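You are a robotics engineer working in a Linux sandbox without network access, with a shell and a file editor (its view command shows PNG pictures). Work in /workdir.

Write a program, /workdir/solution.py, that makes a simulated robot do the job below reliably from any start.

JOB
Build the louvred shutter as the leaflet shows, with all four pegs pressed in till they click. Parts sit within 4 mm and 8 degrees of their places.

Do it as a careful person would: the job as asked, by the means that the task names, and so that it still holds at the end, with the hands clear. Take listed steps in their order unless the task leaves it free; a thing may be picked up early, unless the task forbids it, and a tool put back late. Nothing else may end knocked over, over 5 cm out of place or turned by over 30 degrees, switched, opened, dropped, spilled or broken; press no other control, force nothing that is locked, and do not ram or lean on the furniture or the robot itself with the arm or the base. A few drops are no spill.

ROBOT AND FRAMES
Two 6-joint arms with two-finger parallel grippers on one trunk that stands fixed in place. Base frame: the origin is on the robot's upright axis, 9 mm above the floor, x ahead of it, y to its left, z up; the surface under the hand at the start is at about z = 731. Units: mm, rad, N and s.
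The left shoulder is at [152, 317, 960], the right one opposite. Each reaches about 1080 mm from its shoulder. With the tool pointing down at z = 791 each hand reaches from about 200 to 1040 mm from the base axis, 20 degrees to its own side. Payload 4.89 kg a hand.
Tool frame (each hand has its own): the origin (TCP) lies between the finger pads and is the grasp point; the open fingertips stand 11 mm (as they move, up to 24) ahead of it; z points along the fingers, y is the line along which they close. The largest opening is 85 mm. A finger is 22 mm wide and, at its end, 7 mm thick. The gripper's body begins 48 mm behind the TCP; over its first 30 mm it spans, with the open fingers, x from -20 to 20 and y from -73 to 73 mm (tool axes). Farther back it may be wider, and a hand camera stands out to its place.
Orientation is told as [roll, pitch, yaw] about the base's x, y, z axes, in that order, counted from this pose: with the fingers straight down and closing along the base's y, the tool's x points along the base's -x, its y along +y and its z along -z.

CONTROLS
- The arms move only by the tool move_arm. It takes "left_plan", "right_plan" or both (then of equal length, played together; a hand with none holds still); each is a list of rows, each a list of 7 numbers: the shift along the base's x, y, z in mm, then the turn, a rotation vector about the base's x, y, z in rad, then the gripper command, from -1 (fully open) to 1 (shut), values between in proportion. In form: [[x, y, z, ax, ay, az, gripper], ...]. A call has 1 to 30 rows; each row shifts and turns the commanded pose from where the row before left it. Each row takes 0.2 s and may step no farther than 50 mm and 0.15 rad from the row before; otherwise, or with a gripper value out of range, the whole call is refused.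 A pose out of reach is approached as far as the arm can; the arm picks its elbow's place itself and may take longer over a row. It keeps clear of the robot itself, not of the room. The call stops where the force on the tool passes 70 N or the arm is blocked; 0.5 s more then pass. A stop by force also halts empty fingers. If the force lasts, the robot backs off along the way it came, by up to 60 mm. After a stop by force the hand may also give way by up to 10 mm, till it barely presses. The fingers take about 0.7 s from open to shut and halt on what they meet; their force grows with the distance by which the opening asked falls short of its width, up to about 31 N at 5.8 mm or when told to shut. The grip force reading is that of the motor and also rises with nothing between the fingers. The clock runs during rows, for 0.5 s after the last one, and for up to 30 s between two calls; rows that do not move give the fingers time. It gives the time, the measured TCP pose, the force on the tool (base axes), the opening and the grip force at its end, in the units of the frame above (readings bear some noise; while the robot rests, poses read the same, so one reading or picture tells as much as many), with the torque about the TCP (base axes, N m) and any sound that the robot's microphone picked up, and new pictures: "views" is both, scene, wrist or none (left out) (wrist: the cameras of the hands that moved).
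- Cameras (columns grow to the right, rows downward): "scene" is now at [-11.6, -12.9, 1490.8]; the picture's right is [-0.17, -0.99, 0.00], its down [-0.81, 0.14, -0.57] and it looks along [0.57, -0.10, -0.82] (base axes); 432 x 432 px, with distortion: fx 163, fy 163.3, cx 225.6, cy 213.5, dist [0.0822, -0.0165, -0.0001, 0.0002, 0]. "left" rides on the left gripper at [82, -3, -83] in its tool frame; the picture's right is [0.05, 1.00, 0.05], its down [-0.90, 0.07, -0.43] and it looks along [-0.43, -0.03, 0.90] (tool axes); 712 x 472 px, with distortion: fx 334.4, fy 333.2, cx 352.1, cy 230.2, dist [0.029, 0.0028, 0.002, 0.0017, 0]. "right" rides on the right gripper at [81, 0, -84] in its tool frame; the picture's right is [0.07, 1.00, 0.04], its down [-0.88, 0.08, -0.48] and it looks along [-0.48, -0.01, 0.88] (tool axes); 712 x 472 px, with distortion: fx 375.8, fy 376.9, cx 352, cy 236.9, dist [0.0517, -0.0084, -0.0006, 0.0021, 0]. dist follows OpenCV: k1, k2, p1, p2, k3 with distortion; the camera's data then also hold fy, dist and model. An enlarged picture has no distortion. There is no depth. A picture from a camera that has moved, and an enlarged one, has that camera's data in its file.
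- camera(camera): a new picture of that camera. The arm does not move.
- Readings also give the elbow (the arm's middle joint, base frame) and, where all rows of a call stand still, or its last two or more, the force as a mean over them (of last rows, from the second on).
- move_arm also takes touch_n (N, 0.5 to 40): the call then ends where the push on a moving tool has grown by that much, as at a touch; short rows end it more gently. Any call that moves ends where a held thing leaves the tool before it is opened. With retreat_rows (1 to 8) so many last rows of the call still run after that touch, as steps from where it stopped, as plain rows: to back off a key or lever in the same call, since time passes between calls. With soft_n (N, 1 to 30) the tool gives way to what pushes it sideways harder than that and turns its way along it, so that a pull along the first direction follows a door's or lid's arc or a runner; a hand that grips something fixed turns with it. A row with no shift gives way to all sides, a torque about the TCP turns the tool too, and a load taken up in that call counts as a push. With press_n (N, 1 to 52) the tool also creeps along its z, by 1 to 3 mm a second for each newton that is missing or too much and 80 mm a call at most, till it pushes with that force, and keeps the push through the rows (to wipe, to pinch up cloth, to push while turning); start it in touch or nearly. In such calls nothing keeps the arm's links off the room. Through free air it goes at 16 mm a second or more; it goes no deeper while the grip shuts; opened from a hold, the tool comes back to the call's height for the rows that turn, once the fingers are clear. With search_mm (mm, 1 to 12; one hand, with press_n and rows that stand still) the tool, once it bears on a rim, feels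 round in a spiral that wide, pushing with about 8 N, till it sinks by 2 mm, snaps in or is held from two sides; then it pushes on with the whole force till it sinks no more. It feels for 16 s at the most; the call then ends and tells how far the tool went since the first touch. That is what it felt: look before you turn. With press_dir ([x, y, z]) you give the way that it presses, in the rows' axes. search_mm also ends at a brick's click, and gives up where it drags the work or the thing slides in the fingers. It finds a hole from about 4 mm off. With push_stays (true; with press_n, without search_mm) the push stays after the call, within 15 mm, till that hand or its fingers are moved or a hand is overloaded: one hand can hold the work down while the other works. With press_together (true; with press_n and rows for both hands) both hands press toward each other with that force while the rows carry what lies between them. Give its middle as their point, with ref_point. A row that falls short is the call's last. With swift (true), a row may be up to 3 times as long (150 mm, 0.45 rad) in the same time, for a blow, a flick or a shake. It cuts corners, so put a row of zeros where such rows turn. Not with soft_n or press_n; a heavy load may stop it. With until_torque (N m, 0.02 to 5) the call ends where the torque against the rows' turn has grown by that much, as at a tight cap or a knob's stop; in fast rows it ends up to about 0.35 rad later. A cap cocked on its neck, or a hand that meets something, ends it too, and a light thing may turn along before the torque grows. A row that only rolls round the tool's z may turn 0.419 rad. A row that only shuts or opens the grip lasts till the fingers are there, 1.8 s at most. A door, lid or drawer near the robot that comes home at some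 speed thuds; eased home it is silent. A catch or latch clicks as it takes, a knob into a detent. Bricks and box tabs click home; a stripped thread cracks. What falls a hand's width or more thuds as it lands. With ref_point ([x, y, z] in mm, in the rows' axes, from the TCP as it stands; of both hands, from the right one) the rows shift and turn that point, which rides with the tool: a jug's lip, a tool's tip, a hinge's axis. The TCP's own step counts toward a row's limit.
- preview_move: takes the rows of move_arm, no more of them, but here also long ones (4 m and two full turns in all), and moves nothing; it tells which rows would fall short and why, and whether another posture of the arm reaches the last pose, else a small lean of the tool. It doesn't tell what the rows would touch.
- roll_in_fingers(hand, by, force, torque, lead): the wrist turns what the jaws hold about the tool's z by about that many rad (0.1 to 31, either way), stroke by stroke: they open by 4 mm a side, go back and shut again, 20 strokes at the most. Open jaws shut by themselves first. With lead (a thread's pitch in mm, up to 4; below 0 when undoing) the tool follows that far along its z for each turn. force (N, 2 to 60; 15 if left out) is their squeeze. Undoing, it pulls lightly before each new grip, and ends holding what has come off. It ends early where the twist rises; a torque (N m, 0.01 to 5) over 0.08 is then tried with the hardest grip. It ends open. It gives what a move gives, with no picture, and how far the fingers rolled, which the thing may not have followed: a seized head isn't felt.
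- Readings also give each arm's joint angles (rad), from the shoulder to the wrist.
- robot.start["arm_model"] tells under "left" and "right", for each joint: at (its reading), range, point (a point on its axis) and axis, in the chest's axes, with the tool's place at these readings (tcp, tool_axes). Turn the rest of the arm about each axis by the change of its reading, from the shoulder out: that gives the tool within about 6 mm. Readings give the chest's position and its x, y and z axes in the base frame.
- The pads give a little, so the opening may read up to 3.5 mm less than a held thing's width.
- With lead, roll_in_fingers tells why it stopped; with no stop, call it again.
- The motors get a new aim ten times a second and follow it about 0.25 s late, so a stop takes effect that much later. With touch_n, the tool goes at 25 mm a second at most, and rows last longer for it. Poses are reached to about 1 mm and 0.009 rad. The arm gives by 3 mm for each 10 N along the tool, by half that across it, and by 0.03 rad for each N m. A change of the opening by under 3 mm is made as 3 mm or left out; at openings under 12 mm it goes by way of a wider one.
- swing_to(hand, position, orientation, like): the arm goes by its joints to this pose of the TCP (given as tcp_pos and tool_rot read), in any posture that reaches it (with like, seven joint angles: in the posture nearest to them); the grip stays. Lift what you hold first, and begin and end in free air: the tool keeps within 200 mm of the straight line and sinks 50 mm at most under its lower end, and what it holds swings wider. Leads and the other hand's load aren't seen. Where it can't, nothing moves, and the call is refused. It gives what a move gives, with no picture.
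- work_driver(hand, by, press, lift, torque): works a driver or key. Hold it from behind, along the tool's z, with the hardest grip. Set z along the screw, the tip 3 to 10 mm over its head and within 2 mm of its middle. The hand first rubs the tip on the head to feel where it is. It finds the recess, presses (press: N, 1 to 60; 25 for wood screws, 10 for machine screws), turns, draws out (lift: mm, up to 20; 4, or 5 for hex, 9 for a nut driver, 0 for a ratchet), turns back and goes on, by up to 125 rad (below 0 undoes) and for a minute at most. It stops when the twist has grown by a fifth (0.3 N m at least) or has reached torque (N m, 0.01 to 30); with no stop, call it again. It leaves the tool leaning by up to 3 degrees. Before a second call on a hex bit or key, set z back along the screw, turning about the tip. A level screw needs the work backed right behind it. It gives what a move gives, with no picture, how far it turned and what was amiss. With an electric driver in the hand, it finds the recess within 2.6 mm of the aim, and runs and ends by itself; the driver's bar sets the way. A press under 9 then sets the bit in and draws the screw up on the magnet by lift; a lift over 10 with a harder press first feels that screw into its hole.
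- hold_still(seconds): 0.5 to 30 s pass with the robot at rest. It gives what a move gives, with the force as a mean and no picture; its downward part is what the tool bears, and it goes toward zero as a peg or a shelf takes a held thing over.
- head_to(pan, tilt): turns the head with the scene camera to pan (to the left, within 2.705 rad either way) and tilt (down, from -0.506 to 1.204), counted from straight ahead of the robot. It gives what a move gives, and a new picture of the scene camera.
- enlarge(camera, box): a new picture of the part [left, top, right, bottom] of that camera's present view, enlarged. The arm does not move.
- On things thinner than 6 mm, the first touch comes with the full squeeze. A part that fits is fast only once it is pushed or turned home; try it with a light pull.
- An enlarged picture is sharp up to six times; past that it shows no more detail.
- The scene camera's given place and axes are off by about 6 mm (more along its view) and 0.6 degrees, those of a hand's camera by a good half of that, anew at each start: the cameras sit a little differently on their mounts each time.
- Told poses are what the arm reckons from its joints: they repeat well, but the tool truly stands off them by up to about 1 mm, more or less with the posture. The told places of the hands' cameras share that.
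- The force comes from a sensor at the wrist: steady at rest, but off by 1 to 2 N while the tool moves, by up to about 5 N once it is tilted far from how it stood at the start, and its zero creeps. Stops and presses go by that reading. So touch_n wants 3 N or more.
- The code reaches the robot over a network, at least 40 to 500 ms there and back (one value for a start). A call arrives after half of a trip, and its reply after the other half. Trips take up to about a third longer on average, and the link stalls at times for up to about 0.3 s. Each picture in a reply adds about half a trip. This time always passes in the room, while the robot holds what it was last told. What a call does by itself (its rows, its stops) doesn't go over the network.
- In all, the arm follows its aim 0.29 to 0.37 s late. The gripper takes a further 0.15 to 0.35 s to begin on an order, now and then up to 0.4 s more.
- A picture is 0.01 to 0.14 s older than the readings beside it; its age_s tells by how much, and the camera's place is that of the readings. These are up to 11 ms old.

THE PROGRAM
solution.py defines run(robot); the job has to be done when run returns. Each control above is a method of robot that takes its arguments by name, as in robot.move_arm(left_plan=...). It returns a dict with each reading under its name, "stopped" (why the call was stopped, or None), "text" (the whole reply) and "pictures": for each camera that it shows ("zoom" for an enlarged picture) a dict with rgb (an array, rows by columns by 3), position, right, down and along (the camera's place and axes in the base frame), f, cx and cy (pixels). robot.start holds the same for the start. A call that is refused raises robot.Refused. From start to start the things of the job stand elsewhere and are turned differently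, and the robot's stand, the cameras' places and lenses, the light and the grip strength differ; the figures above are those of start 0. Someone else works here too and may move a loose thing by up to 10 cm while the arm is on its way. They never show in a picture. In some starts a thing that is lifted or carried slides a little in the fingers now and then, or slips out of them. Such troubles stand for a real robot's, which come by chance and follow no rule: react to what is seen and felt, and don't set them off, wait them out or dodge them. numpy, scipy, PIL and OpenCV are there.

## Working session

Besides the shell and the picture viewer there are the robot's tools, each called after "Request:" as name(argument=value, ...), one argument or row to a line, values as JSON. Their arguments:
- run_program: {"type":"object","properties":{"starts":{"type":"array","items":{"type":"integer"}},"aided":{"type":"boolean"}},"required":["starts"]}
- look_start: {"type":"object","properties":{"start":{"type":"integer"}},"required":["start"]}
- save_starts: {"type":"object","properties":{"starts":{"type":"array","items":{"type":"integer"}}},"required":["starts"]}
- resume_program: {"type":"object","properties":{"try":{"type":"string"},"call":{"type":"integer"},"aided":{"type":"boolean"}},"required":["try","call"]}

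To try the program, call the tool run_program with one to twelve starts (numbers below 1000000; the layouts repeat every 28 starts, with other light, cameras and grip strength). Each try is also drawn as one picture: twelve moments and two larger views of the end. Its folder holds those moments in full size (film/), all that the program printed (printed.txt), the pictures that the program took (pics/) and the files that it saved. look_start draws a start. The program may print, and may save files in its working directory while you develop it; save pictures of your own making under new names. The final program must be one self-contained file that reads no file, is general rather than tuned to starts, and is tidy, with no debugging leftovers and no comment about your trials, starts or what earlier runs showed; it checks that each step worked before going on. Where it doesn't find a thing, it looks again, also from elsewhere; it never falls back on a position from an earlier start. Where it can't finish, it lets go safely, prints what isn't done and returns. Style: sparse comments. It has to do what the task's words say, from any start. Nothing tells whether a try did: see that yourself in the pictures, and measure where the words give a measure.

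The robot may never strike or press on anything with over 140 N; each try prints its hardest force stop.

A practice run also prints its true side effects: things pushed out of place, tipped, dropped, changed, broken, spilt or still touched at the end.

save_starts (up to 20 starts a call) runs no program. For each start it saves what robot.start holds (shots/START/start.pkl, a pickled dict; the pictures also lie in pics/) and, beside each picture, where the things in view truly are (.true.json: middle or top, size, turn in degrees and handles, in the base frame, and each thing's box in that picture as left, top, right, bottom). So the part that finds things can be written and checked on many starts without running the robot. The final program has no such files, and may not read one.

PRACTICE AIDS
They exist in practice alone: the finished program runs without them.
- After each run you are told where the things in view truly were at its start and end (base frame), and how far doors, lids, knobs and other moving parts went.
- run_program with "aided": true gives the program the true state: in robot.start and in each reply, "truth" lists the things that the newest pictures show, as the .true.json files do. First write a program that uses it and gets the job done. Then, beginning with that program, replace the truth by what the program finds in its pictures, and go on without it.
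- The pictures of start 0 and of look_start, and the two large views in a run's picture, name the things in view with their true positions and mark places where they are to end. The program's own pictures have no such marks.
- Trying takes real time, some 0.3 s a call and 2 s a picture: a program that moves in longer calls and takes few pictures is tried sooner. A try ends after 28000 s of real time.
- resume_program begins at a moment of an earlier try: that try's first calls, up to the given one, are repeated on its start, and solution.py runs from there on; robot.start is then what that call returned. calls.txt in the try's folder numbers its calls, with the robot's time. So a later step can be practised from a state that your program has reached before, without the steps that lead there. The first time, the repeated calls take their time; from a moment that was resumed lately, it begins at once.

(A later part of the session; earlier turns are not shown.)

```bash
cd /workdir && cat src/75_scout.py
```

```text
# ----------------------------------------------------------- finding things

class Scout(Bench):
    def above(self, point, height):
        return np.r_[point[:2], self.table + height]

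    def middle(self, height):
        return self.above((830, 830 * np.sin(self.bearing)), height)

    def over_frame(self, points):
        return (abs(place(inv(self.frame.pose), points)[..., :2]) < (160, 120)).all(-1)

    def of_kind(self, shape):
        return [part for part in self.loose if part.shape is shape]

    def open_seats(self, kind):
        taken = [at(part.pose) for part in self.built if part.shape is kind.shape]
        return [seat for seat in kind.seats if all(length(at(seat) - spot) > 10 for spot in taken)]

    def missing(self, shape):
        return {SLAT: 8, STRIP: 2, PEG: 4}[shape] - sum(part.shape is shape for part in self.parts())

    def note(self, shape, found, least):
        """Keeps the best of some (pose, support) pairs as loose parts."""
        best = distinct(shape, [(support, pose) for pose, support in found if support > least])
        self.loose += [Part(shape, pose) for _, pose in best[:max(self.missing(shape), 0)]]

    def spot_frame(self, views):
        hits = sweep(views, FRAME, headings(self.table, 4, 180), self.middle(45), (260, 600), 7, 1200, 60)
        guesses = [pose @ turn(Z, a) for _, pose in hits[:2] for a in (0, np.pi)]
        return best_fit(views, FRAME, guesses, (15, 15, 10, 0.01, 0.01, 0.05), 12)

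    def find_frame(self):
        """Turns the head till the frame shows."""
        for swing, tilt in ((0, 0.76), (0.4, 0.7), (-0.4, 0.7), (0, 0.95), (0, 0.55)):
            self.bearing = self.robot.start["head pan, tilt"][0] + swing
            self.scene.lens = View(self.robot.head_to(pan=self.bearing, tilt=tilt)["pictures"]["scene"])
            views = self.overview()
            pose, support = self.spot_frame(views)
            if support > 0.45:
                self.frame = Part(FRAME, pose)
                for linkage in (hand.linkage for hand in self.hands):
                    linkage.outmost = max(linkage.outmost, SECTOR + linkage.side * heading(at(pose)))
                return
        raise Setback("the frame was not found")

    def find_leaflet(self):
        behind = at(self.frame.pose) + (230, 0, 130)
        views = [self.scene.zoom(behind, 450)]
        hits = sweep(views, LEAFLET, headings(self.frame.pose[2, 3], 4, 100), behind, 250, 10, 100, 60)
        pose, support = best_fit(views, LEAFLET, [p for _, p in hits[:3]], (20, 20, 2, FIXED, 0.01, 0.06), 20, self.frame.boxes())
        if support > 0.2:
            self.fixtures[LEAFLET] = Part(LEAFLET, pose)

    def calibrate(self, hand):
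        """Learns how the hand's camera truly sits, from views of the frame."""
        sightings, pose = [], flat_pose(at(self.frame.pose), heading(self.frame.pose[:3, 0]))
        for sight, roll in (((0, -0.3, -1), 1.6), ((0.2, 0, -1), 0), ((0.6, 0.3, -1), 0.3), ((0, 0.3, -1), -1.6), ((0.5, 0, -1), -2.7)):
            views = [self.peer(place(pose, RAIL_TOP * Z), 300, sight, roll, [hand]).look()]
            guesses = [p for rise in (-16, 0, 16)
                       for _, p in sweep(views, FRAME, headings(pose[2, 3] + rise, 1.5, 6, heading(pose[:3, 0])),
                                         place(pose, (44 + rise) * Z), 50, 4)[:1]]
            found, support = best_fit(views, FRAME, guesses, (10, 10, 15, 0.01, 0.01, 0.03), 10)
            if support > 0.5:
                sightings.append((views[0], found))
        if len(sightings) < 3:
            raise Setback("the frame did not show in the hand's camera")
        pose, mount, support = adjust_mount(sightings, pose, (30, 30, 30, FIXED, FIXED, 0.05), (3, 3, 6, 0.008, 0.008, 0.008))
        if support < 0.2:
            raise Setback("the views of the frame disagree")
        self.frame.pose, self.table, hand.camera.mount = pose, pose[2, 3], mount

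    def survey(self):
        self.find_frame()
        self.find_leaflet()
        for hand in self.hands:
            self.calibrate(hand)
        views = self.overview()
        seen, support = self.spot_frame(views)
        if support < 0.4 or length(at(seen) - at(self.frame.pose)) > 60:
            raise Setback("the cameras disagree about the frame")
        self.scene.mount = adjust_mount([(v, seen) for v in views], self.frame.pose, np.full(6, FIXED), (6, 6, 12, 0.012, 0.012, 0.012))[1]
        for view in views:
            view.pose = nudged(view.told, self.scene.mount)
        self.find_leaflet()
        self.spot_strips(views)

    def fit_frame(self, views, guesses, play, covered=()):
        others = self.boxes(self.frame, *self.built) + [box for hand in self.hands for box in hand.carried()] + list(covered)
        return best_fit(views, dressed(self.built), guesses, (play, play, 1, 0.002, 0.002, play / 150), 2 * play, others)

    def view_frame(self, spot=0, distance=290, sight=-Z, hands=None):
        """Looks down on the frame, which may have been moved. Gives the views and the frame's pose in them."""
        thought = self.frame.pose
        views = [self.peer(place(thought, (spot, 0, 70)), distance, thought[:3, :3] @ sight, hands=hands).look()]
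        covered = [STRIP.boxes[0].moved(thought @ seat) for seat in self.open_seats(STRIPS) if not self.open_seats(SLATS)]
        pose, support = self.fit_frame(views, [thought], 3, covered)
        if support < 0.8:
            hits = sweep(views, dressed(self.built), headings(self.table, 3, 150, heading(thought[:3, 0])), self.above(at(thought), 45), 130, 5)
            guesses = [hit @ shift(x * X) for _, hit in hits[:2] for x in (0, -30, 30, -60, 60)]
            moved = self.fit_frame(views, guesses, 3, covered)
            pose, support = moved if moved[1] > support + 0.06 else (pose, support)
        if support < 0.45:
            raise Setback("the frame is not where it was")
        self.frame.pose = flat_pose(self.above(at(pose), 0), heading(pose[:3, 0]))
        return views, pose

    def check_frame(self, views):
        """The frame's pose as a laden hand's views have it. They show little of it, so they only refine what is known."""
        pose, support = self.fit_frame(views, [self.frame.pose], 1.5)
        if support > 0.52 and length(at(pose) - at(self.frame.pose)) < 3:
            return pose
        if not self.setbacks:
            raise Setback("the frame does not show where it was")
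        return self.frame.pose

    def find_board(self, views, shape, near):
        known = self.fixtures.get(shape)
        others, spread = self.boxes(known), (5, 5, 0.5, FIXED, FIXED, 0.03)
        hits = sweep(views, shape, headings(self.table, 3), self.above(near, 20), 130, 3, 260, 8, others)
        pose, support = best_fit(views, shape, [p for _, p in hits[:6]] + ([known.pose] if known else []), spread, 5, others)
        if support > 0.3 and shape is RACK:
            pose, support = best_fit(views, shape, pose @ shift(np.outer(range(-45, 46, 9), X)), spread, 5, others)
        if support > 0.5:
            self.fixtures.setdefault(shape, Part(shape, pose)).pose = pose
        return support > 0.5

    def spot_strips(self, views):
        others = self.boxes(self.fixtures.get(TRAY))
        hits = distinct(STRIP, sweep(views, STRIP, headings(self.table + 24, 3, 180), self.middle(30), (300, 800), 4, 600, 25, others))
        self.note(STRIP, [fit(views, STRIP, pose, (6, 4, 3, 0.1, 0.01, 0.03), 6, others) for _, pose in hits[:6]], 0.5)
        near = [self.fixtures[TRAY]] if TRAY in self.fixtures else self.of_kind(STRIP)
        if near:
            self.find_board(views, TRAY, np.mean([at(part.pose) for part in near], 0))

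    def check_tray(self, views):
        """Notes just where the tray is and where pegs stand on it, since the fingers pass close to them."""
        if TRAY in self.fixtures and self.find_board(views, TRAY, at(self.fixtures[TRAY].pose)):
            self.forget(PEG)
            centre, others = self.above(at(self.fixtures[TRAY].pose), 43), self.boxes()
            hits = sweep(views, KNOB, [shift(self.above(0 * X, 31))], centre, 130, 1.5, 260, 10, others)
            self.note(PEG, [fit(views, KNOB, pose, (2, 2, 1, 0.01, 0.01, FIXED), 3, others) for _, pose in hits[:10]], 0.65)

    def spot_slats(self, near):
        centre = self.above(near, 35)
        views, others = [self.peer(centre + 25 * Z, 305).look()], self.boxes(self.fixtures.get(RACK))
        hits = distinct(SLAT, sweep(views, SLAT, headings(self.table + 30, 3, 180), centre, 200, 3, 80, 15, others))
        guesses = [pose for _, pose in hits if not self.over_frame(at(pose))][:12]
        if self.setbacks and guesses:
            views.append(self.peer(centre + 25 * Z, 305, self.rng.choice((-0.3, 0.3)) * guesses[0][:3, 0] - Z).look())
        lengthwise, spread = shift(np.outer((0, -9, 9, -18, 18, -27, 27), Y)), (4, 6, 0.3, 0.003, 0.03, 0.04)
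        self.note(SLAT, [best_fit(views, SLAT, pose @ lengthwise, spread, 5, others, 0.7) for pose in guesses], 0.52)
        self.find_board(views, RACK, centre)

    def rested(self, views, shape, pose, support, others):
        """The pose of a slat or strip made level on the nearest surface, if the views allow that."""
        normal = np.round(0.7 * pose[2, :3])
        rise = min(self.table + SURFACES + abs(normal) @ shape.boxes[0].half - pose[2, 3], key=abs)
        if length(pose[2, :3] - normal) > 0.2 or abs(rise) > 2.5 or abs(pose[2, :3] @ shape.ends[0]) > 0.04:
            return pose
        level = stepped(pose, rise * Z, np.cross(pose[:3, :3] @ normal, Z))
        level, level_support = fit(views, shape, level, sliding(shape, normal, 3, FIXED, FIXED), 4, others)
        return level if level_support > 0.75 * support else pose

    def stray(self, views, shape, near):
        """The pose of a slat or strip that lies near a place in any way, or None."""
        others = self.boxes()
        known = [box for part in self.parts() if part.shape.colour is shape.colour for box in part.boxes()]
        guesses = fill_silhouettes(views, shape, self.above(near, 0), known, others, self.rng)
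        flat, on_edge = turn(shape.ends[0], (np.pi / 2, 0) if shape is SLAT else (0, np.pi / 2))
        for (height, stance), view in itertools.product(((6, flat), (26, flat), (48, flat), (20, on_edge)), views[::2]):
            hits = sweep([view], STRIP_ON_EDGE if shape is STRIP and stance is on_edge else shape,
                         headings(self.table + height, 3, 180) @ stance, self.above(near, height), 150, 4, 300, 25, others)
            guesses += [pose for _, pose in hits[:1]]
        found = sorted((fit(views, shape, pose, (5, 5, 5, 0.1, 0.1, 0.1), 9, others) for pose in guesses), key=lambda f: -f[1])
        for pose, support in found:
            hull = place(pose, shape.hull)
            if support > 0.4 and np.mean([view.sees(hull, others) for view in views]) > 0.25 \
                    and clearance(hull[None], np.zeros(len(hull)), self.obstacles())[0] > (-14 if shape is SLAT else -3):
                return self.rested(views, shape, pose, support, others)
        return None

    def hunt(self, shape, near):
        sights = np.array(((0.6, 0, -1), (0, 0.5, -1), (0, 0, -1), (0, -0.5, -1), (-0.65, 0, -1))) @ self.frame.pose[:3, :3].T
        views = [self.peer(self.above(near, 60), 290, sight).look() for sight in sights]
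        while self.missing(shape) > 0 and (pose := self.stray(views, shape, near)) is not None:
            self.loose.append(Part(shape, pose))

    def hunt_through(self, shape, places):
        tried = []
        for near in places:
            if self.missing(shape) > 0 and all(length((near - other)[:2]) > 90 for other in tried):
                tried.append(near)
                with contextlib.suppress(OutOfSight):
                    self.hunt(shape, near)

    def losses(self, shape):
        """Where parts that are now missed were let fall or last seen."""
        known = [at(part.pose) for part in self.parts() if part.shape is shape]
        unmatched = [at(part.pose) for part in self.doubted.get(shape, ()) if all(length(at(part.pose) - spot) > 10 for spot in known)]
        return [hand.lost_at for hand in self.hands if hand.lost_at is not None] + unmatched

    def find_slats(self):
        views = self.overview()
        if RACK in self.fixtures:
            self.spot_slats(at(self.fixtures[RACK].pose))
        for near in patches(views, teal, self.middle(35), (330, 800), self.boxes())[:2]:
            if not self.of_kind(SLAT) and not self.over_frame(near):
                self.spot_slats(near)
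        blots = patches(views, teal, self.middle(20), (330, 800), self.boxes())
        self.hunt_through(SLAT, [*self.losses(SLAT), *blots[:3], at(self.frame.pose)])

    def find_strips(self):
        views = self.overview()
        count = len(self.loose)
        self.spot_strips(views)
        self.loose, spotted = self.loose[:count], self.loose[count:]
        for strip in spotted:
            close = [self.peer(self.above(at(strip.pose), 55), 270, side * strip.pose[:3, 1] - Z).look() for side in (-0.35, 0.35)]
            ray = unit(at(strip.pose) - at(views[0].pose))
            guesses = [shift(k * ray) @ strip.pose @ turn(X, roll) for k in (0, -12, 12, 24) for roll in (0, -0.4, 0.4)]
            self.note(STRIP, [best_fit(close, STRIP, guesses, (5, 5, 5, 0.2, 0.03, 0.03), 8, self.boxes())], 0.62)
            self.check_tray(close)
        blots = patches(views, white, self.middle(20), (250, 700), self.boxes())
        self.hunt_through(STRIP, [*self.losses(STRIP), *(at(strip.pose) for strip in spotted), at(self.frame.pose), *blots[:3]])

    def could_be_peg(self, views, pose, others):
        seen = [Match(view, KNOB, pose, 1, others).sought / max(Match(view, KNOB, pose, 1).sought, 1) for view in views]
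        return np.mean(seen) > 0.45 and place(pose, PEG.hull)[:, 2].min() > self.table - 4.5 and all(box.distance(head(pose)) > 3 for box in others)

    def confirm_peg(self, point):
        others = self.boxes()
        views = [self.peer(point, 230).zoom(point, 55)]
        pose, merit = peg_close_up(views[0], point, 25, others)
        if merit < 0.4:
            return
        ray, lying = unit(at(pose) - at(views[0].pose)), pose[2, 2] < 0.7
        aside = unit(np.cross(pose[:3, 2], Z)) if lying else X
        views.append(self.peer(head(pose), 230, ray + np.copysign(0.6, aside[0]) * aside).zoom(at(pose), 55))
        on_its_head = shift(head(pose) + head(np.eye(4))) @ DOWN
        found = [best_fit(views, PEG, shift(np.outer(range(-36, 49, 6), ray)) @ stance, (6, 6, 6, tilt, tilt, FIXED), 4, others)
                 for stance, tilt in [(pose, 0.25), (on_its_head, 0.02)][:2 - lying]]
        for pose, support in sorted(found, key=lambda f: -f[1]):
            if support > 0.5 and self.could_be_peg(views, pose, others):
                across, axis = (X, pose[2, 2] * Z) if abs(pose[2, 2]) > 0.985 else (Z, pose[:3, 2])
                self.loose.append(Part(PEG, axes_pose(at(pose), across, axis)))
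                return

    def peg_views(self, home):
        """Yields pictures in which to look for pegs, with the area of each, the likeliest first."""
        for near in *(hand.lost_at for hand in self.hands if hand.lost_at is not None), home:
            with contextlib.suppress(OutOfSight):
                yield [self.peer(self.above(near, 60), 290).look()], near, 250
        yield self.overview(), self.middle(0), (330, 800)
        spots = place(flat_pose(self.above(at(self.frame.pose), 60), self.bearing), grid((-190, 0, 190), range(-690, 700, 230), (0,)))
        for near in sorted(spots, key=lambda spot: length(spot - home)):
            with contextlib.suppress(OutOfSight):
                yield [self.peer(near, 220).look()], near, 160

    def find_pegs(self):
        home, hints, tried = at(self.fixtures.get(TRAY, self.frame).pose), [], []

        def follow(least, most):
            for merit, point, eye in sorted(hints, key=lambda h: -h[0]):
                known = [box for part in self.parts() if part.shape is PEG for box in part.boxes()]
                beyond = point + 50 * unit(point - eye)
                fresh = all(length((point - other)[:2]) > 12 for other in tried) and not hidden(beyond[None], eye, known, 2)[0]
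                if fresh and merit > least and most and self.missing(PEG) > 0:
                    most -= 1
                    tried.append(point)
                    with contextlib.suppress(OutOfSight):
                        self.confirm_peg(point)

        hints += [(1, head(part.pose), head(part.pose) + Z) for part in self.doubted.get(PEG, ())]
        for views, centre, half in self.peg_views(home):
            eye, others = at(views[0].pose), self.boxes()
            hints += [(merit, head(pose), eye) for merit, pose in peg_hints(views, self.table, centre, half, others)]
            hints += [(0.8 * merit / (1 + (length(point - home) / 450) ** 4), point, eye)
                      for view in views for merit, point in specks(view, self.above(centre, 12), half, others)]
            follow(0.2, 6)
            if self.missing(PEG) <= 0:
                return
        follow(0.05, 25)

    def forget(self, shape):
        self.doubted[shape] = self.of_kind(shape) or self.doubted.get(shape, ())
        self.loose = [part for part in self.loose if part.shape is not shape]

    def find(self, shape):
        {SLAT: self.find_slats, STRIP: self.find_strips, PEG: self.find_pegs}[shape]()
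        for hand in self.hands if self.missing(shape) <= 0 else ():
            hand.lost_at = None
```

```bash
cd /workdir && cat src/80_job.py
```

```text
# ---------------------------------------------------------------------- job

class Job(Scout):
    def effort(self, hand, poses, ways, opening, boxes):
        """The cost of working at each pose and leaving it by its way; infinite where that can't be done."""
        stages = np.array([shift(share * ways) @ poses for share in (0, 0.15, 0.4, 1)])
        reach = hand.linkage.spare_reach(stages).min(0)
        gap = np.where(reach > 0, 60.0, 0.0)
        for stage in stages:
            free = gap > 0
            if free.any():
                gap[free] = np.minimum(gap[free], hand.gap(stage[free], opening, boxes))
        return np.where(gap > 0, 4 * (1 + poses[..., 2, 2]) + 1 / (abs(gap) + 1) + 15 / (abs(reach) + 8), np.inf)

    def taking(self, hand, kind, part):
        """The cost of picking a part up, by flip and grasp. It is higher where the fingers have little play."""
        poses = part.pose @ kind.flips[:, None] @ kind.grasps
        costs = np.full(poses.shape[:2], np.inf)
        for width in set(kind.widths):
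            some = np.tile(kind.widths == width, (len(poses), 1))
            for play, surcharge in ((4, 8), (8, 2), (14, 0)):
                efforts = self.effort(hand, poses[some], upward(poses[some]), width + play, self.obstacles(part))
                costs[some] = np.minimum(costs[some], efforts + surcharge)
                some[some] = np.isfinite(efforts)
        for grip in self.grips:
            near, alike = length(at(poses) - at(grip)) / 30, length(poses[..., :3, 2] - grip[:3, 2]) / 0.2
            costs += np.exp(-near ** 2) * (3 + 8 * np.exp(-alike ** 2))
        return costs + kind.costs

    def homing(self, hand, kind, seat, grasps):
        """For each grasp: the least cost of bringing the part to a seat, and where to let go, in the seat's axes."""
        goals = (shift(np.outer(kind.shorts, Z))[:, None] @ kind.flips).reshape(-1, 4, 4)
        seat = self.frame.pose @ seat
        costs = self.effort(hand, seat @ goals[:, None] @ grasps, kind.way_out(seat, goals[:, None]), kind.width + 7, self.obstacles())
        costs = self.varied(costs + 1.5 * goals[:, 2, 3:] / kind.shorts.max())
        return costs.min(0), goals[costs.argmin(0)]

    def reaches(self, hand, kind, seat):
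        return np.isfinite(self.homing(hand, kind, seat, kind.grasps[kind.widths == kind.width][::3])[0]).any()

    def prospects(self, hand, kind, seat):
        """For each grasp: the cost of going on to a seat, by way of the other hand if need be."""
        marks, fitting = place(inv(kind.grasps), kind.marks), kind.widths == kind.width
        blind = ~(hand.camera.frames(marks, kind.width) & (marks[..., 0] > -30)).any(1)
        crowding = length(place(kind.grasps, -60 * Z)[:, :2]) < 45
        costs = HANDOVER * (1 if self.reaches(self.other(hand), kind, seat) else 2) + 4.0 * crowding + 7 * fitting
        costs[fitting] = np.minimum(self.homing(hand, kind, seat, kind.grasps[fitting])[0], costs[fitting])
        return costs + 3 * blind

    def in_the_way(self, part):
        return self.over_frame(at(part.pose)) or part.pose[2, 3] > self.table + 40

    def plan_pick(self, kind, seats):
        """Shares the parts among the open seats, and gives hand, part and grasp for the first."""
        parts = self.of_kind(kind.shape)
        if not parts:
            raise Setback(f"no {kind.name} was found")
        taking = self.varied(np.array([[self.taking(hand, kind, part) for part in parts] for hand in self.hands]))
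        onward = np.array([[self.prospects(hand, kind, seat) for seat in seats[:len(parts)]] for hand in self.hands])
        table = np.minimum((onward[:, :, None] + taking.min(2)[:, None]).min((0, 3)), 100)
        table[0] = np.where(table[0] < 100, table[0] - [200 * self.in_the_way(part) for part in parts], 1000)
        p = linear_sum_assignment(table)[1][0]
        costs = taking[:, p] + onward[:, :1]
        h, flip, grasp = np.unravel_index(costs.argmin(), costs.shape)
        if np.isinf(costs.min()):
            self.free_up(kind, parts[p])
            raise Setback(f"no {kind.name} can be gripped")
        parts[p].pose = parts[p].pose @ kind.flips[flip]
        return self.hands[h], parts[p], grasp

    def close_views(self, camera, shape, pose):
        return [camera.zoom(at(pose), 45) if shape is PEG else camera.look()]

    def roomy_opening(self, hand, poses, width, plays, boxes):
        """The widest opening that leaves about as much room outside the fingers as between them."""
        roomy = (play for play in plays if hand.gap(poses, min(width + play + min(play, 6), WIDEST), boxes).min() > 0)
        return min(width + next(roomy, plays[-1]), WIDEST)

    def grip(self, hand, target, width, way, boxes):
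        hand.asked = self.roomy_opening(hand, shift(np.outer((0, 0.1, 0.3, 0.6), way)) @ target, width, (18, 12, 8, 6, 4), boxes)
        hand.way_out = way
        for aside in np.outer((0, 0.3, -0.3), min(hand.asked - width, 8) * Y):
            hand.line(shift(0.55 * way) @ target @ shift(aside), 10, 3)
            if hand.feel(target @ shift(aside), 5) < (1.8 if width == STRIPS.width else 3.5) or not hand.touched:
                break
        else:
            raise Setback("the fingers met something")
        if hand.touched:
            hand.line(shift(Z) @ hand.pose)
        hand.jaws(0)
        if not -3.5 < hand.opening - width < 2:
            hand.jaws(max(width, hand.opening) + 6)
            raise Setback("the grip missed")

    def close_in(self, hand, part, grasp, width):
        """Brings the hand near a part and finds just how that lies."""
        shape, boxes, others = part.shape, self.obstacles(part), self.boxes(part)
        stand_off = shift(upward(part.pose @ grasp)) @ part.pose @ grasp
        opening = self.roomy_opening(hand, stand_off[None], width, (WIDEST, 30, 10), boxes)
        beside = shift(10 * Z) @ stand_off @ shift(np.outer((-40, 40), Y))
        costs = self.effort(hand, beside, 0 * Z, opening, boxes)
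        views = []
        for pose in [beside[costs.argmin()]] * int(np.isfinite(costs.min())) + [stand_off]:
            self.go(hand, pose, opening)
            views += self.close_views(hand.camera, shape, part.pose)
        guesses = [part.pose, *(part.pose @ shift(k * end) for k in (9, 18, 27) for end in shape.ends)]
        lies_flat = shape is SLAT and abs(part.pose[2, 0]) > 0.999
        pose, support = best_fit(views, shape, guesses, sliding(shape, part.pose[2, :3], 3, 0.1 if lies_flat else 0.6), 5, others, 0.6)
        if support < 0.6 and len(views) > 1 and shape is not PEG:
            free = best_fit(views, shape, shift(4 * Z) @ guesses, (5, 5, 5, 0.1, 0.1, 0.1), 9, others)
            pose, support = free if free[1] > 0.68 else (pose, support)
        if support < 0.4:
            raise Setback("the part is not where it was")
        part.pose = pose

    def pick(self, kind, seats):
        for _ in range(2):
            hand, part, g = self.plan_pick(kind, seats)
            planned = place(part.pose, kind.shape.hull)
            self.close_in(hand, part, kind.grasps[g], kind.widths[g])
            if abs(place(part.pose, kind.shape.hull) - planned)[:, 2].max() < 5:
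                break
        target = part.pose @ kind.grasps[g]
        self.grips.append(target)
        self.grip(hand, target, kind.widths[g], upward(target), self.obstacles(part))
        hand.take(part, kind.widths[g])
        self.loose.remove(part)
        hand.back_out()
        return hand

    def haul(self, part, move):
        """Slides the frame or a board over the table by one of its rails."""
        for hand in self.laden():
            self.park(hand)
        free = [hand for hand in self.hands if not hand.load]
        if part is self.frame:
            self.view_frame(hands=free)
        elif not self.find_board([self.peer(self.above(at(part.pose), 50), 300, hands=free).look()], part.shape, at(part.pose)):
            raise Setback("the board is not where it was")
        grasps, costs, (width, *_) = map(np.concatenate, zip(*HANDLES[part.shape]))
        poses = part.pose @ grasps
        boxes = [box for box in self.obstacles() if 2 * box.half[:2].min() != width]
        costs = costs + [sum(self.effort(hand, shift(k * move) @ poses, 60 * Z, width + 12, boxes * (1 - k)) for k in (0, 1))
                         for hand in free]
        if np.isinf(costs.min()):
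            raise Setback("no rail can be gripped")
        h, k = np.unravel_index(costs.argmin(), costs.shape)
        hand = free[h]
        self.go(hand, shift(60 * Z) @ poses[k], width + 18)
        self.grip(hand, poses[k], width, 60 * Z, boxes)
        start = at(hand.pose)
        hand.feel(shift(move) @ hand.pose, 20)
        move = (at(hand.pose) - start) * (1, 1, 0)
        part.pose, self.hauled[part] = shift(move) @ part.pose, self.hauled.get(part, 0) + move
        hand.jaws(width + 12)
        hand.back_out()

    def budge(self, part, toward=None):
        """Hauls a thing a little way: toward the nearer shoulder, if no other way is given."""
        if toward is None:
            toward = min((hand.linkage.shoulder - at(part.pose) for hand in self.hands), key=length)
        moves = turn(Z, (0, 0.3, -0.3, 0.6, -0.6))[:, :3, :3] @ unit(toward * (1, 1, 0)) * 40
        rims = place(shift(moves) @ part.pose, part.shape.hull)
        free = clearance(rims, np.zeros(rims.shape[1]), self.boxes(part, *self.loose, *self.built)) > 3
        free &= length(self.hauled.get(part, 0) + moves) < 125
        if free.any():
            self.haul(part, moves[free.argmax()])

    def fingertips_on(self, spots, move, boxes):
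        """The hand and pose that best bring the shut fingertips down on one of some spots, to go on by a move."""
        poses = (spots[:, None, None] @ headings(0, 15)[:, None] @ PRESSES).reshape(-1, 4, 4)
        costs = self.varied(np.array([sum(self.effort(hand, shift(k * move) @ poses, 40 * Z, 0, boxes) for k in (0, 1)) / 2
                                      + 0.1 * abs(hand.linkage.posture(poses)[:, 5]) + length(at(hand.pose) - at(spots[0])) / 5000
                                      for hand in self.hands]))
        h, k = np.unravel_index(costs.argmin(), costs.shape)
        return (self.hands[h], poses[k]) if np.isfinite(costs.min()) else (None, None)

    def drag(self, kind, part):
        """Draws a part that can't be gripped to where it can, with the fingertips on its top. Tells whether it did."""
        start, boxes, body = part.pose, self.obstacles(part), part.boxes()[-1]
        hull, lengthwise = place(start, kind.shape.hull), start[:3, :3] @ np.subtract(*kind.marks)
        moves = DRAGS @ turn(Z, -heading(lengthwise))[:3, :3]
        room = clearance(hull + (np.linspace(0, 1, 8)[:, None, None] * moves)[:, :, None], np.zeros(len(hull)), boxes)
        surely_table = cv2.convexHull(np.concatenate([box.corners() for box in self.boxes()])[:, :2].astype(np.float32))
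        top = at(body.pose) + Z / (abs(body.pose[2, :3]) / body.half).max()
        spots = flat_pose(top + np.outer((0, 0.2, -0.2), lengthwise * (kind is not PEGS)), heading(lengthwise))
        for move in moves[room.min(0) > min(room[0, 0], 0) - 2.5]:
            part.pose = shift(move) @ start
            if cv2.pointPolygonTest(surely_table, at(part.pose)[:2].tolist(), False) > 0 \
                    and min(self.taking(hand, kind, part).min() for hand in self.hands) < 30:
                hand, pose = self.fingertips_on(spots, move, boxes)
                if hand:
                    self.go(hand, shift(35 * Z) @ pose, 0)
                    hand.way_out = 50 * Z
                    hand.feel(shift(-15 * Z) @ pose)
                    hand.line(shift(move + 5 * unit(move)) @ hand.pose, 5, press_n=6, press_dir=[0, 0, -1])
                    return True
        part.pose = start
        return False

    def free_up(self, kind, part):
        """Moves a part that can't be gripped, or else the board that it lies on or beside."""
        racked = kind is SLATS and abs(part.pose[2, 2]) > 0.9 and part.pose[2, 3] > self.table + 25
        if not racked and self.drag(kind, part):
            return
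        for board in (self.fixtures[shape] for shape in (RACK, TRAY) if shape in self.fixtures):
            apart = board.boxes()[0].distance(self.above(at(part.pose), 5))
            if apart < 40:
                self.budge(board, at(board.pose) - at(part.pose) if apart > 0 else None)

    def measure_hold(self, hand, views):
        """Finds how the part sits in the fingers, from the views of this hand and the other."""
        shape, closing, others = hand.load, hand.hold[1, :3], self.boxes()
        pose, support = best_fit(views, shape, hand.pose @ SLIDES @ hand.hold, sliding(shape, closing, 8, 1.5), 7, others)
        slid = [pose, *(pose @ shift(k * end) for k in (15, 30, 45) for end in shape.ends)]
        pose, support = best_fit(views, shape, slid, sliding(shape, closing, 8, 1.5), 7, others, 0.6)
        if support < 0.3:
            raise Setback("the part does not show in the fingers")
        hand.hold = inv(hand.pose) @ fit(views[:1], shape, pose, sliding(shape, closing, 0.6, 0.3), 3, others)[0]

    def check_hold(self, hand, doubted=False):
        """Looks at the held part, and has the other hand look too if it seems to have slid."""
        shape, thought = hand.load, hand.pose @ hand.hold
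        views = self.close_views(hand.camera, shape, thought)
        pose, support = fit(views, shape, thought, sliding(shape, hand.hold[1, :3], 1.5), 4, self.boxes())
        if not doubted and support > 0.5 and length(place(pose, shape.hull) - place(thought, shape.hull)).max() < 3:
            hand.hold = inv(hand.pose) @ pose
            return views
        witness, closing = self.other(hand), hand.pose[:3, 1]
        sight = closing * np.sign(closing[:2] @ (at(thought) - witness.linkage.shoulder)[:2]) - 0.7 * Z
        try:
            second = self.close_views(self.peer(at(thought), 300, sight, hands=[witness]), shape, thought)
        except OutOfSight:
            second = [self.scene.zoom(at(thought), 150)]
        self.measure_hold(hand, views + second)
        self.park(witness)
        return views

    def plan_handover(self, giver, kind, seat):
        """Gives the part's pose, and flip and grasp for the other hand."""
        taker, backs = self.other(giver), shift(np.outer((0, -15, -35, -60), Z))
        grasps = (kind.flips[:, None] @ kind.grasps).reshape(-1, 4, 4)
        widths = np.tile(kind.widths, len(kind.flips))
        costs = np.tile(kind.costs + self.prospects(taker, kind, seat), len(kind.flips))
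        body = [box.moved(inv(giver.hold) @ back) for box in (*hand_boxes(giver.width), *hand_boxes(giver.width + 8), CAMERA_BODY) for back in backs[::2]]
        for width in set(widths):
            points, radii = hand_spheres(width + 12)
            room = clearance(place(grasps[widths == width] @ backs[:, None], points), radii, body).min(0)
            costs[widths == width] += np.where(room > 3, 15 / np.maximum(room, 1), np.inf)
< truncated lines 250-254 >
...oncatenate([self.attitudes(giver, spot, angles) @ giver.hold for spot in spots])
        poses[:, :3, 3] = np.repeat(spots, len(angles), 0)
        poses = poses[giver.linkage.spare_reach(poses @ inv(giver.hold) @ backs[::3, None]).min(0) > 5]
        gives, takes = poses @ inv(giver.hold), poses[:, None] @ grasps[best]
        total = costs[best] + (4 * (1 + gives[:, 2, 2]) ** 2 + poses[:, 2, 3] / 70)[:, None] + 4 * (1 + takes[..., 2, 2]) ** 2
        total += 2 * taker.linkage.side * takes[..., 1, 2] + self.over_frame(at(poses))[:, None]
        total[taker.linkage.spare_reach(takes @ backs[::3, None, None]).min(0) < 5] = np.inf
        order = np.argsort(self.varied(total), None)[:np.isfinite(total).sum()]
        for i, j in zip(*np.unravel_index(np.r_[order[:400], order[400::len(order) // 400 + 1]], total.shape)):
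            if giver.gap(gives[i] @ backs, giver.width, self.obstacles(), True).min() > 15 \
                    and taker.gap(takes[i, j] @ backs, widths[best[j]] + 18, self.obstacles() + giver.arm_boxes(gives[i])).min() > 15:
                return poses[i], *divmod(best[j], len(kind.grasps))
        raise Setback(f"the {kind.name} can't be handed over")

    def hand_over(self, giver, kind, seat):
        taker = self.other(giver)
        pose, flip, g = self.plan_handover(giver, kind, seat)
        self.go(giver, pose @ inv(giver.hold))
        giver.hold = giver.hold @ kind.flips[flip]
        target = giver.pose @ giver.hold @ kind.grasps[g]
        way = -60 * target[:3, 2]
        taker.asked = kind.widths[g] + 18
        self.travel(taker, shift(way) @ target)
        self.measure_hold(giver, [view for hand in (giver, taker) for view in self.close_views(hand.camera, kind.shape, pose)])
        self.grip(taker, giver.pose @ giver.hold @ kind.grasps[g], kind.widths[g], way, giver.blinds())
        taker.take(Part(kind.shape, giver.pose @ giver.hold), kind.widths[g])
        taker.way_out, giver.way_out = None, -60 * giver.pose[:3, 2]
        giver.release(10)
        giver.back_out()
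        return taker

    def lay_down(self, hand, seats):
        """Lays a badly held peg on a bare board and picks again. Gives the hand that then has it, or None."""
        for board in self.fixtures.keys() & (RACK, TRAY):
            spot = self.above(at(self.fixtures[board].pose), 18.5)
            lying = shift(spot) @ headings(0, 20, 100, heading(hand.linkage.shoulder - spot)) @ turn(Y, np.pi / 2)
            poses = (lying[:, None] @ PEGS.flips @ inv(hand.hold)).reshape(-1, 4, 4)
            costs = self.effort(hand, poses, 60 * Z, hand.width + 10, self.obstacles())
            if np.isfinite(costs.min()) and all(length(at(part.pose) - spot) > 55 for part in self.loose):
                self.go(hand, shift(40 * Z) @ poses[costs.argmin()])
                hand.way_out = 60 * Z
                hand.feel(poses[costs.argmin()])
                self.loose.append(Part(PEG, hand.pose @ hand.hold))
                hand.release(10)
                hand.back_out()
                return self.pick(PEGS, seats)
        return None

    def ease_in(self, hand, seat, goal, end, brink, bite, aside):
        """Leads a part that barely fits between two stops in by one end, sets that to its stop and lowers the other."""
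        flip = shift(-at(goal)) @ goal @ inv(hand.hold)

        def leaning(lead, along, short):
            return seat @ shift(along * lead + aside + short * Z) @ turn(np.cross(Z, lead), bite / length(end)) @ flip

        def merit(lead):
            return min(hand.linkage.spare_reach(leaning(lead, -3, brink)), 5) + lead @ flip[:3, 0]

        lead = max((unit(end), -unit(end)), key=merit)
        hand.line(leaning(lead, -3, brink + bite + 5), 10)
        level = seat @ shift(0.5 * lead + aside + max(brink - bite - 1, goal[2, 3]) * Z) @ flip
        return hand.feel(leaning(lead, -3, brink), 5) < 4 and hand.feel(leaning(lead, 1.2, brink), 6) < 3 and hand.feel(level, 8) < 4

    def lower(self, hand, seat, goal, force):
        """Gives the distance from its seat at which the held part stopped."""
        return hand.feel(seat @ goal @ inv(hand.hold), force) + goal[2, 3]

    def insert_slat(self, hand, frame, seat, goal):
        seat = frame @ seat @ shift(-0.7 * X)  # a seated slat leans on one wall of its slot
        if not self.ease_in(hand, seat, goal, 88 * Y, 44.5, 6, 0 * X) or self.lower(hand, seat, goal, 10) > 34:
            return False
        self.check_hold(hand)
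        return place(inv(seat) @ hand.pose @ hand.hold, (-88 * Y, 88 * Y))[:, 2].max() < 38

    def insert_strip(self, hand, frame, seat, goal):
        inward = -np.sign(seat[1, 3]) * Y
        return self.ease_in(hand, frame @ seat, goal, 135 * X, 4.5, 4.5, 2 * inward) and self.lower(hand, frame @ seat, goal, 10) < 7

    def insert_peg(self, hand, frame, seat, goal):
        """Feels with the peg's tip for the strip's hole, and draws that over the frame's hole if it isn't there."""
        strip = min((part for part in self.built if part.shape is STRIP), key=lambda part: length(at(part.pose) - at(seat)))
        hole, views = seat[0, 3] * X, self.close_views(hand.camera, PEG, hand.pose @ hand.hold)
        seen, support = fit(views, STRIP, frame @ strip.pose, sliding(STRIP, Z, 1), 2.5, self.boxes(strip) + hand.carried())
        frame = shift(place(seen, hole) - place(frame @ strip.pose, hole)) @ frame if support > 0.3 else frame
        clear, entered = shift(np.outer((28, 17), Z) - at(goal)) @ goal
        for probe in PROBES:
            upper = frame @ shift(place(strip.pose, hole) + Z + probe)
            hand.line(upper @ clear @ inv(hand.hold), 10)
            if self.lower(hand, upper, entered, 4) < 21:
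                break
            hand.line(upper @ clear @ inv(hand.hold), 10)
        else:
            return False
        off = (at(seat) - place(strip.pose, hole)) * (1, 1, 0)
        if length(off) > 1.5 or self.setbacks > 1:
            upper = upper @ shift(off - 0.8 * unit(off) + self.dither())
            self.lower(hand, upper, entered, 5)
        return self.lower(hand, upper, goal, 5) < 18

    def regrip(self, hand, kind, seats):
        """A peg that is handed over goes from head to stem or from stem to head; where that won't do, it is laid down."""
        if kind is not PEGS:
            lay = False
        elif hand.width == kind.width:
            lay = self.reaches(hand, kind, seats[0])
        else:
            lay = hand.width == PEG_LENGTH or not self.reaches(self.other(hand), kind, seats[0])
        return (lay and self.lay_down(hand, seats)) or self.hand_over(hand, kind, seats[0])

    def bring(self, kind, seats):
        again = bool(self.laden())
        hand = self.laden()[0] if again else self.pick(kind, seats)
        for passes in range(4):
            if hand.width == kind.width:
                self.check_hold(hand, again and not passes)
                (cost,), (goal,) = self.homing(hand, kind, seats[0], inv(hand.hold)[None])
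                if np.isfinite(cost):
                    break
            if passes == 3:
                if min(length(at(self.frame.pose @ seats[0]) - other.linkage.shoulder) for other in self.hands) > 750:
                    self.budge(self.frame)
                raise Setback(f"the {kind.name}'s place is out of reach")
            hand = self.regrip(hand, kind, seats)
        beside = -0.5 * at(seats[0]) * Y * (kind is STRIPS)  # a strip right above its rail would hide it
        self.go(hand, self.frame.pose @ seats[0] @ shift(beside + kind.hover * Z - at(goal)) @ goal @ inv(hand.hold) @ shift(-20 * Z))
        views = self.check_hold(hand)
        frame = self.check_frame([hand.camera.look()] if kind is PEGS else views) @ shift(self.dither())
        hand.way_out = kind.way_out(frame @ seats[0], goal)
        if not {SLATS: self.insert_slat, STRIPS: self.insert_strip, PEGS: self.insert_peg}[kind](hand, frame, seats[0], goal):
            raise Setback(f"the {kind.name} did not go in")
        hand.release(7)
        hand.back_out()

    def sitting(self, kind, seat):
        """The pose, in the frame's axes, of the part that a look shows in a seat, or None. One that lies askew there counts as loose."""
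        if kind is SLATS:
            views, frame = self.view_frame(0.8 * seat[0, 3], 255, 0.25 * X - Z)
            shape, offsets, spread = SLAT, grid((0,), (0,), (0,)), (0.5, FIXED, 4, 0.05, 0.01, 0.005)
        elif kind is STRIPS:
            views, frame = self.view_frame()
            shape, offsets, spread = LAID_STRIP, grid((0, -6, 6), (0, -6, 6), (0,)), (2, 2, 1, 0.01, 0.01, 0.02)
        else:
            frame = self.view_frame()[1]
            views = self.close_views(self.peer(place(frame @ seat, 15 * Z), 220, (0.6, 0, -1)), PEG, frame @ seat)
            shape, offsets, spread = PEG, grid((0,), (0,), range(0, 19, 3)), (1.5, 1.5, 4, 0.05, 0.05, FIXED)
        pose, support = best_fit(views, shape, frame @ seat @ shift(offsets), spread, 4, self.boxes(), 0.85)
        if support < 0.55:
            return None
        off = place(inv(frame) @ pose, kind.marks) - place(seat, kind.marks)
        if length(off[:, :2]).max() < 6 if kind is PEGS else length(off).max() < 3.5:
            return inv(frame) @ pose
        if fit(views, kind.shape, pose, spread, 2, self.boxes())[1] > 0.5:
            self.loose.append(Part(kind.shape, pose))
        return None

    def press(self, peg):
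        """Pushes a peg that stands in its hole home with the shut fingertips."""
        top = place(self.frame.pose, np.r_[place(peg, 15 * Z)[:2], PEGS.seats[0, 2, 3] + PEG_LENGTH / 2])
        hand, pose = self.fingertips_on(shift([top]), 0 * Z, self.obstacles())
        if not hand:
            raise Setback("the peg's head is out of reach")
        self.go(hand, shift(35 * Z) @ pose, 0)
        hand.way_out = 40 * Z
        if hand.feel(shift(-3 * Z) @ pose) > 24 or not hand.touched:
            raise Setback("the peg's head is not where it should be")
        clicked = "snap" in str(hand.play(hand.pose[None], 14, press_n=52, press_dir=[0, 0, -1]).get("heard"))
        hand.line(shift(20 * Z) @ hand.pose, 5)
        if not clicked and (not self.setbacks or hand.feel(shift(-3 * Z) @ pose) > 6):
            raise Setback("the peg did not click")
        hand.back_out()

    def regroup(self):
        for hand in self.hands:
            if not hand.load and hand.asked == 0 and hand.opening > 1:
                hand.jaws(hand.opening + 8)
            hand.back_out()
        try:
            self.view_frame()
        except Setback:
            pose, support = self.spot_frame(self.overview())
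            if support > 0.35:
                self.frame.pose = flat_pose(self.above(at(pose), 0), heading(pose[:3, 0] * (pose[:3, 0] @ self.frame.pose[:3, 0])))
            self.view_frame()

    def recheck_slats(self):
        """Makes sure that no slat has left its slot."""
        (view,), frame = self.view_frame()
        for slat in list(self.built):
            points = place(frame @ slat.pose, np.outer(range(-60, 61, 5), Y))
            points = points[view.sees(points)]
            if len(points) > 10 and teal(view.sample(view.project(points))).mean() < 0.2:
                self.built.remove(slat)

    def recheck_strips(self):
        """Makes sure that the strips which no peg holds yet still lie in their places."""
        for seat in STRIPS.seats:
            there = [part for part in self.built if abs(part.pose[1, 3] - seat[1, 3]) < 10]
            if len(there) == 1:
                self.built.remove(there[0])
                pose = self.sitting(STRIPS, seat)
                self.built += [] if pose is None else [Part(STRIP, pose)]

    def next_seats(self):
        kind = next(kind for kind in KINDS if self.open_seats(kind))
        return kind, self.open_seats(kind)

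    def take_stock(self):
        """Looks at how things stand after a setback. Gives the pose of a part that already is in the next seat, or None."""
        self.regroup()
        if self.laden():
            return None
        kind, (seat, *_) = self.next_seats()
        self.forget(kind.shape)
        pose = self.sitting(kind, seat)
        if kind is PEGS and pose is None and self.setbacks > 1:
            self.recheck_strips()
        if kind is PEGS and pose is not None and self.setbacks % 4 == 0 and pose[2, 3] > seat[2, 3] + 8:
            self.loose.append(Part(PEG, self.frame.pose @ pose))
            return None
        return pose

    def fill(self):
        """Gets a part into the next open seat."""
        if len(self.built) == len(SLATS.seats) and not self.setbacks:
            self.recheck_slats()
        pose = self.take_stock() if self.setbacks else None
        kind, seats = self.next_seats()
        if pose is None:
            if len(seats) == len(kind.seats) and not self.setbacks:
                self.forget(kind.shape)
            if not self.laden() and self.missing(kind.shape) > 0:
                self.find(kind.shape)
            self.bring(kind, seats)
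            pose = self.sitting(kind, seats[0])
        if pose is None:
            raise Setback(f"the {kind.name} does not sit in its place")
        if kind is PEGS:
            self.press(pose)
        self.built.append(Part(kind.shape, pose if kind is STRIPS else seats[0]))
        self.grips = []

    def persist(self, step, *args):
        for self.setbacks in range(12):
            try:
                return step(*args)
            except (Setback, self.robot.Refused, np.linalg.LinAlgError) as setback:
                reason = str(setback)
        raise GiveUp(reason)

    def withdraw(self):
        """Sets down whatever is still held and takes the hands away."""
        for hand in self.hands:
            hand.back_out()
            if hand.load:
                top = hand.pose
                hand.feel(shift((self.table - hand.pose[2, 3]) * Z) @ top)
                hand.way_out = at(top) - at(hand.pose)
                hand.release(10)
                hand.back_out()
        for hand in self.hands:
            self.park(hand)

    def put_back(self):
        for part, moved in self.hauled.items():
            if length(moved) > 10:
                self.regroup()
                self.haul(part, -moved)

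    def assemble(self):
        self.persist(self.survey)
        for _ in range(20):
            if any(map(self.open_seats, KINDS)):
                self.persist(self.fill)
        self.persist(self.put_back)


def run(robot):
    job = Job(robot)
    try:
        job.assemble()
    except GiveUp as reason:
        print(f"Stopped: {reason}.")
    for kind in KINDS:
        if job.open_seats(kind):
            print(f"Not done: {len(job.open_seats(kind))} of the {len(kind.seats)} {kind.name}s.")
    try:
        job.persist(job.withdraw)
    except GiveUp as reason:
        print(f"The hands are not clear: {reason}.")
```

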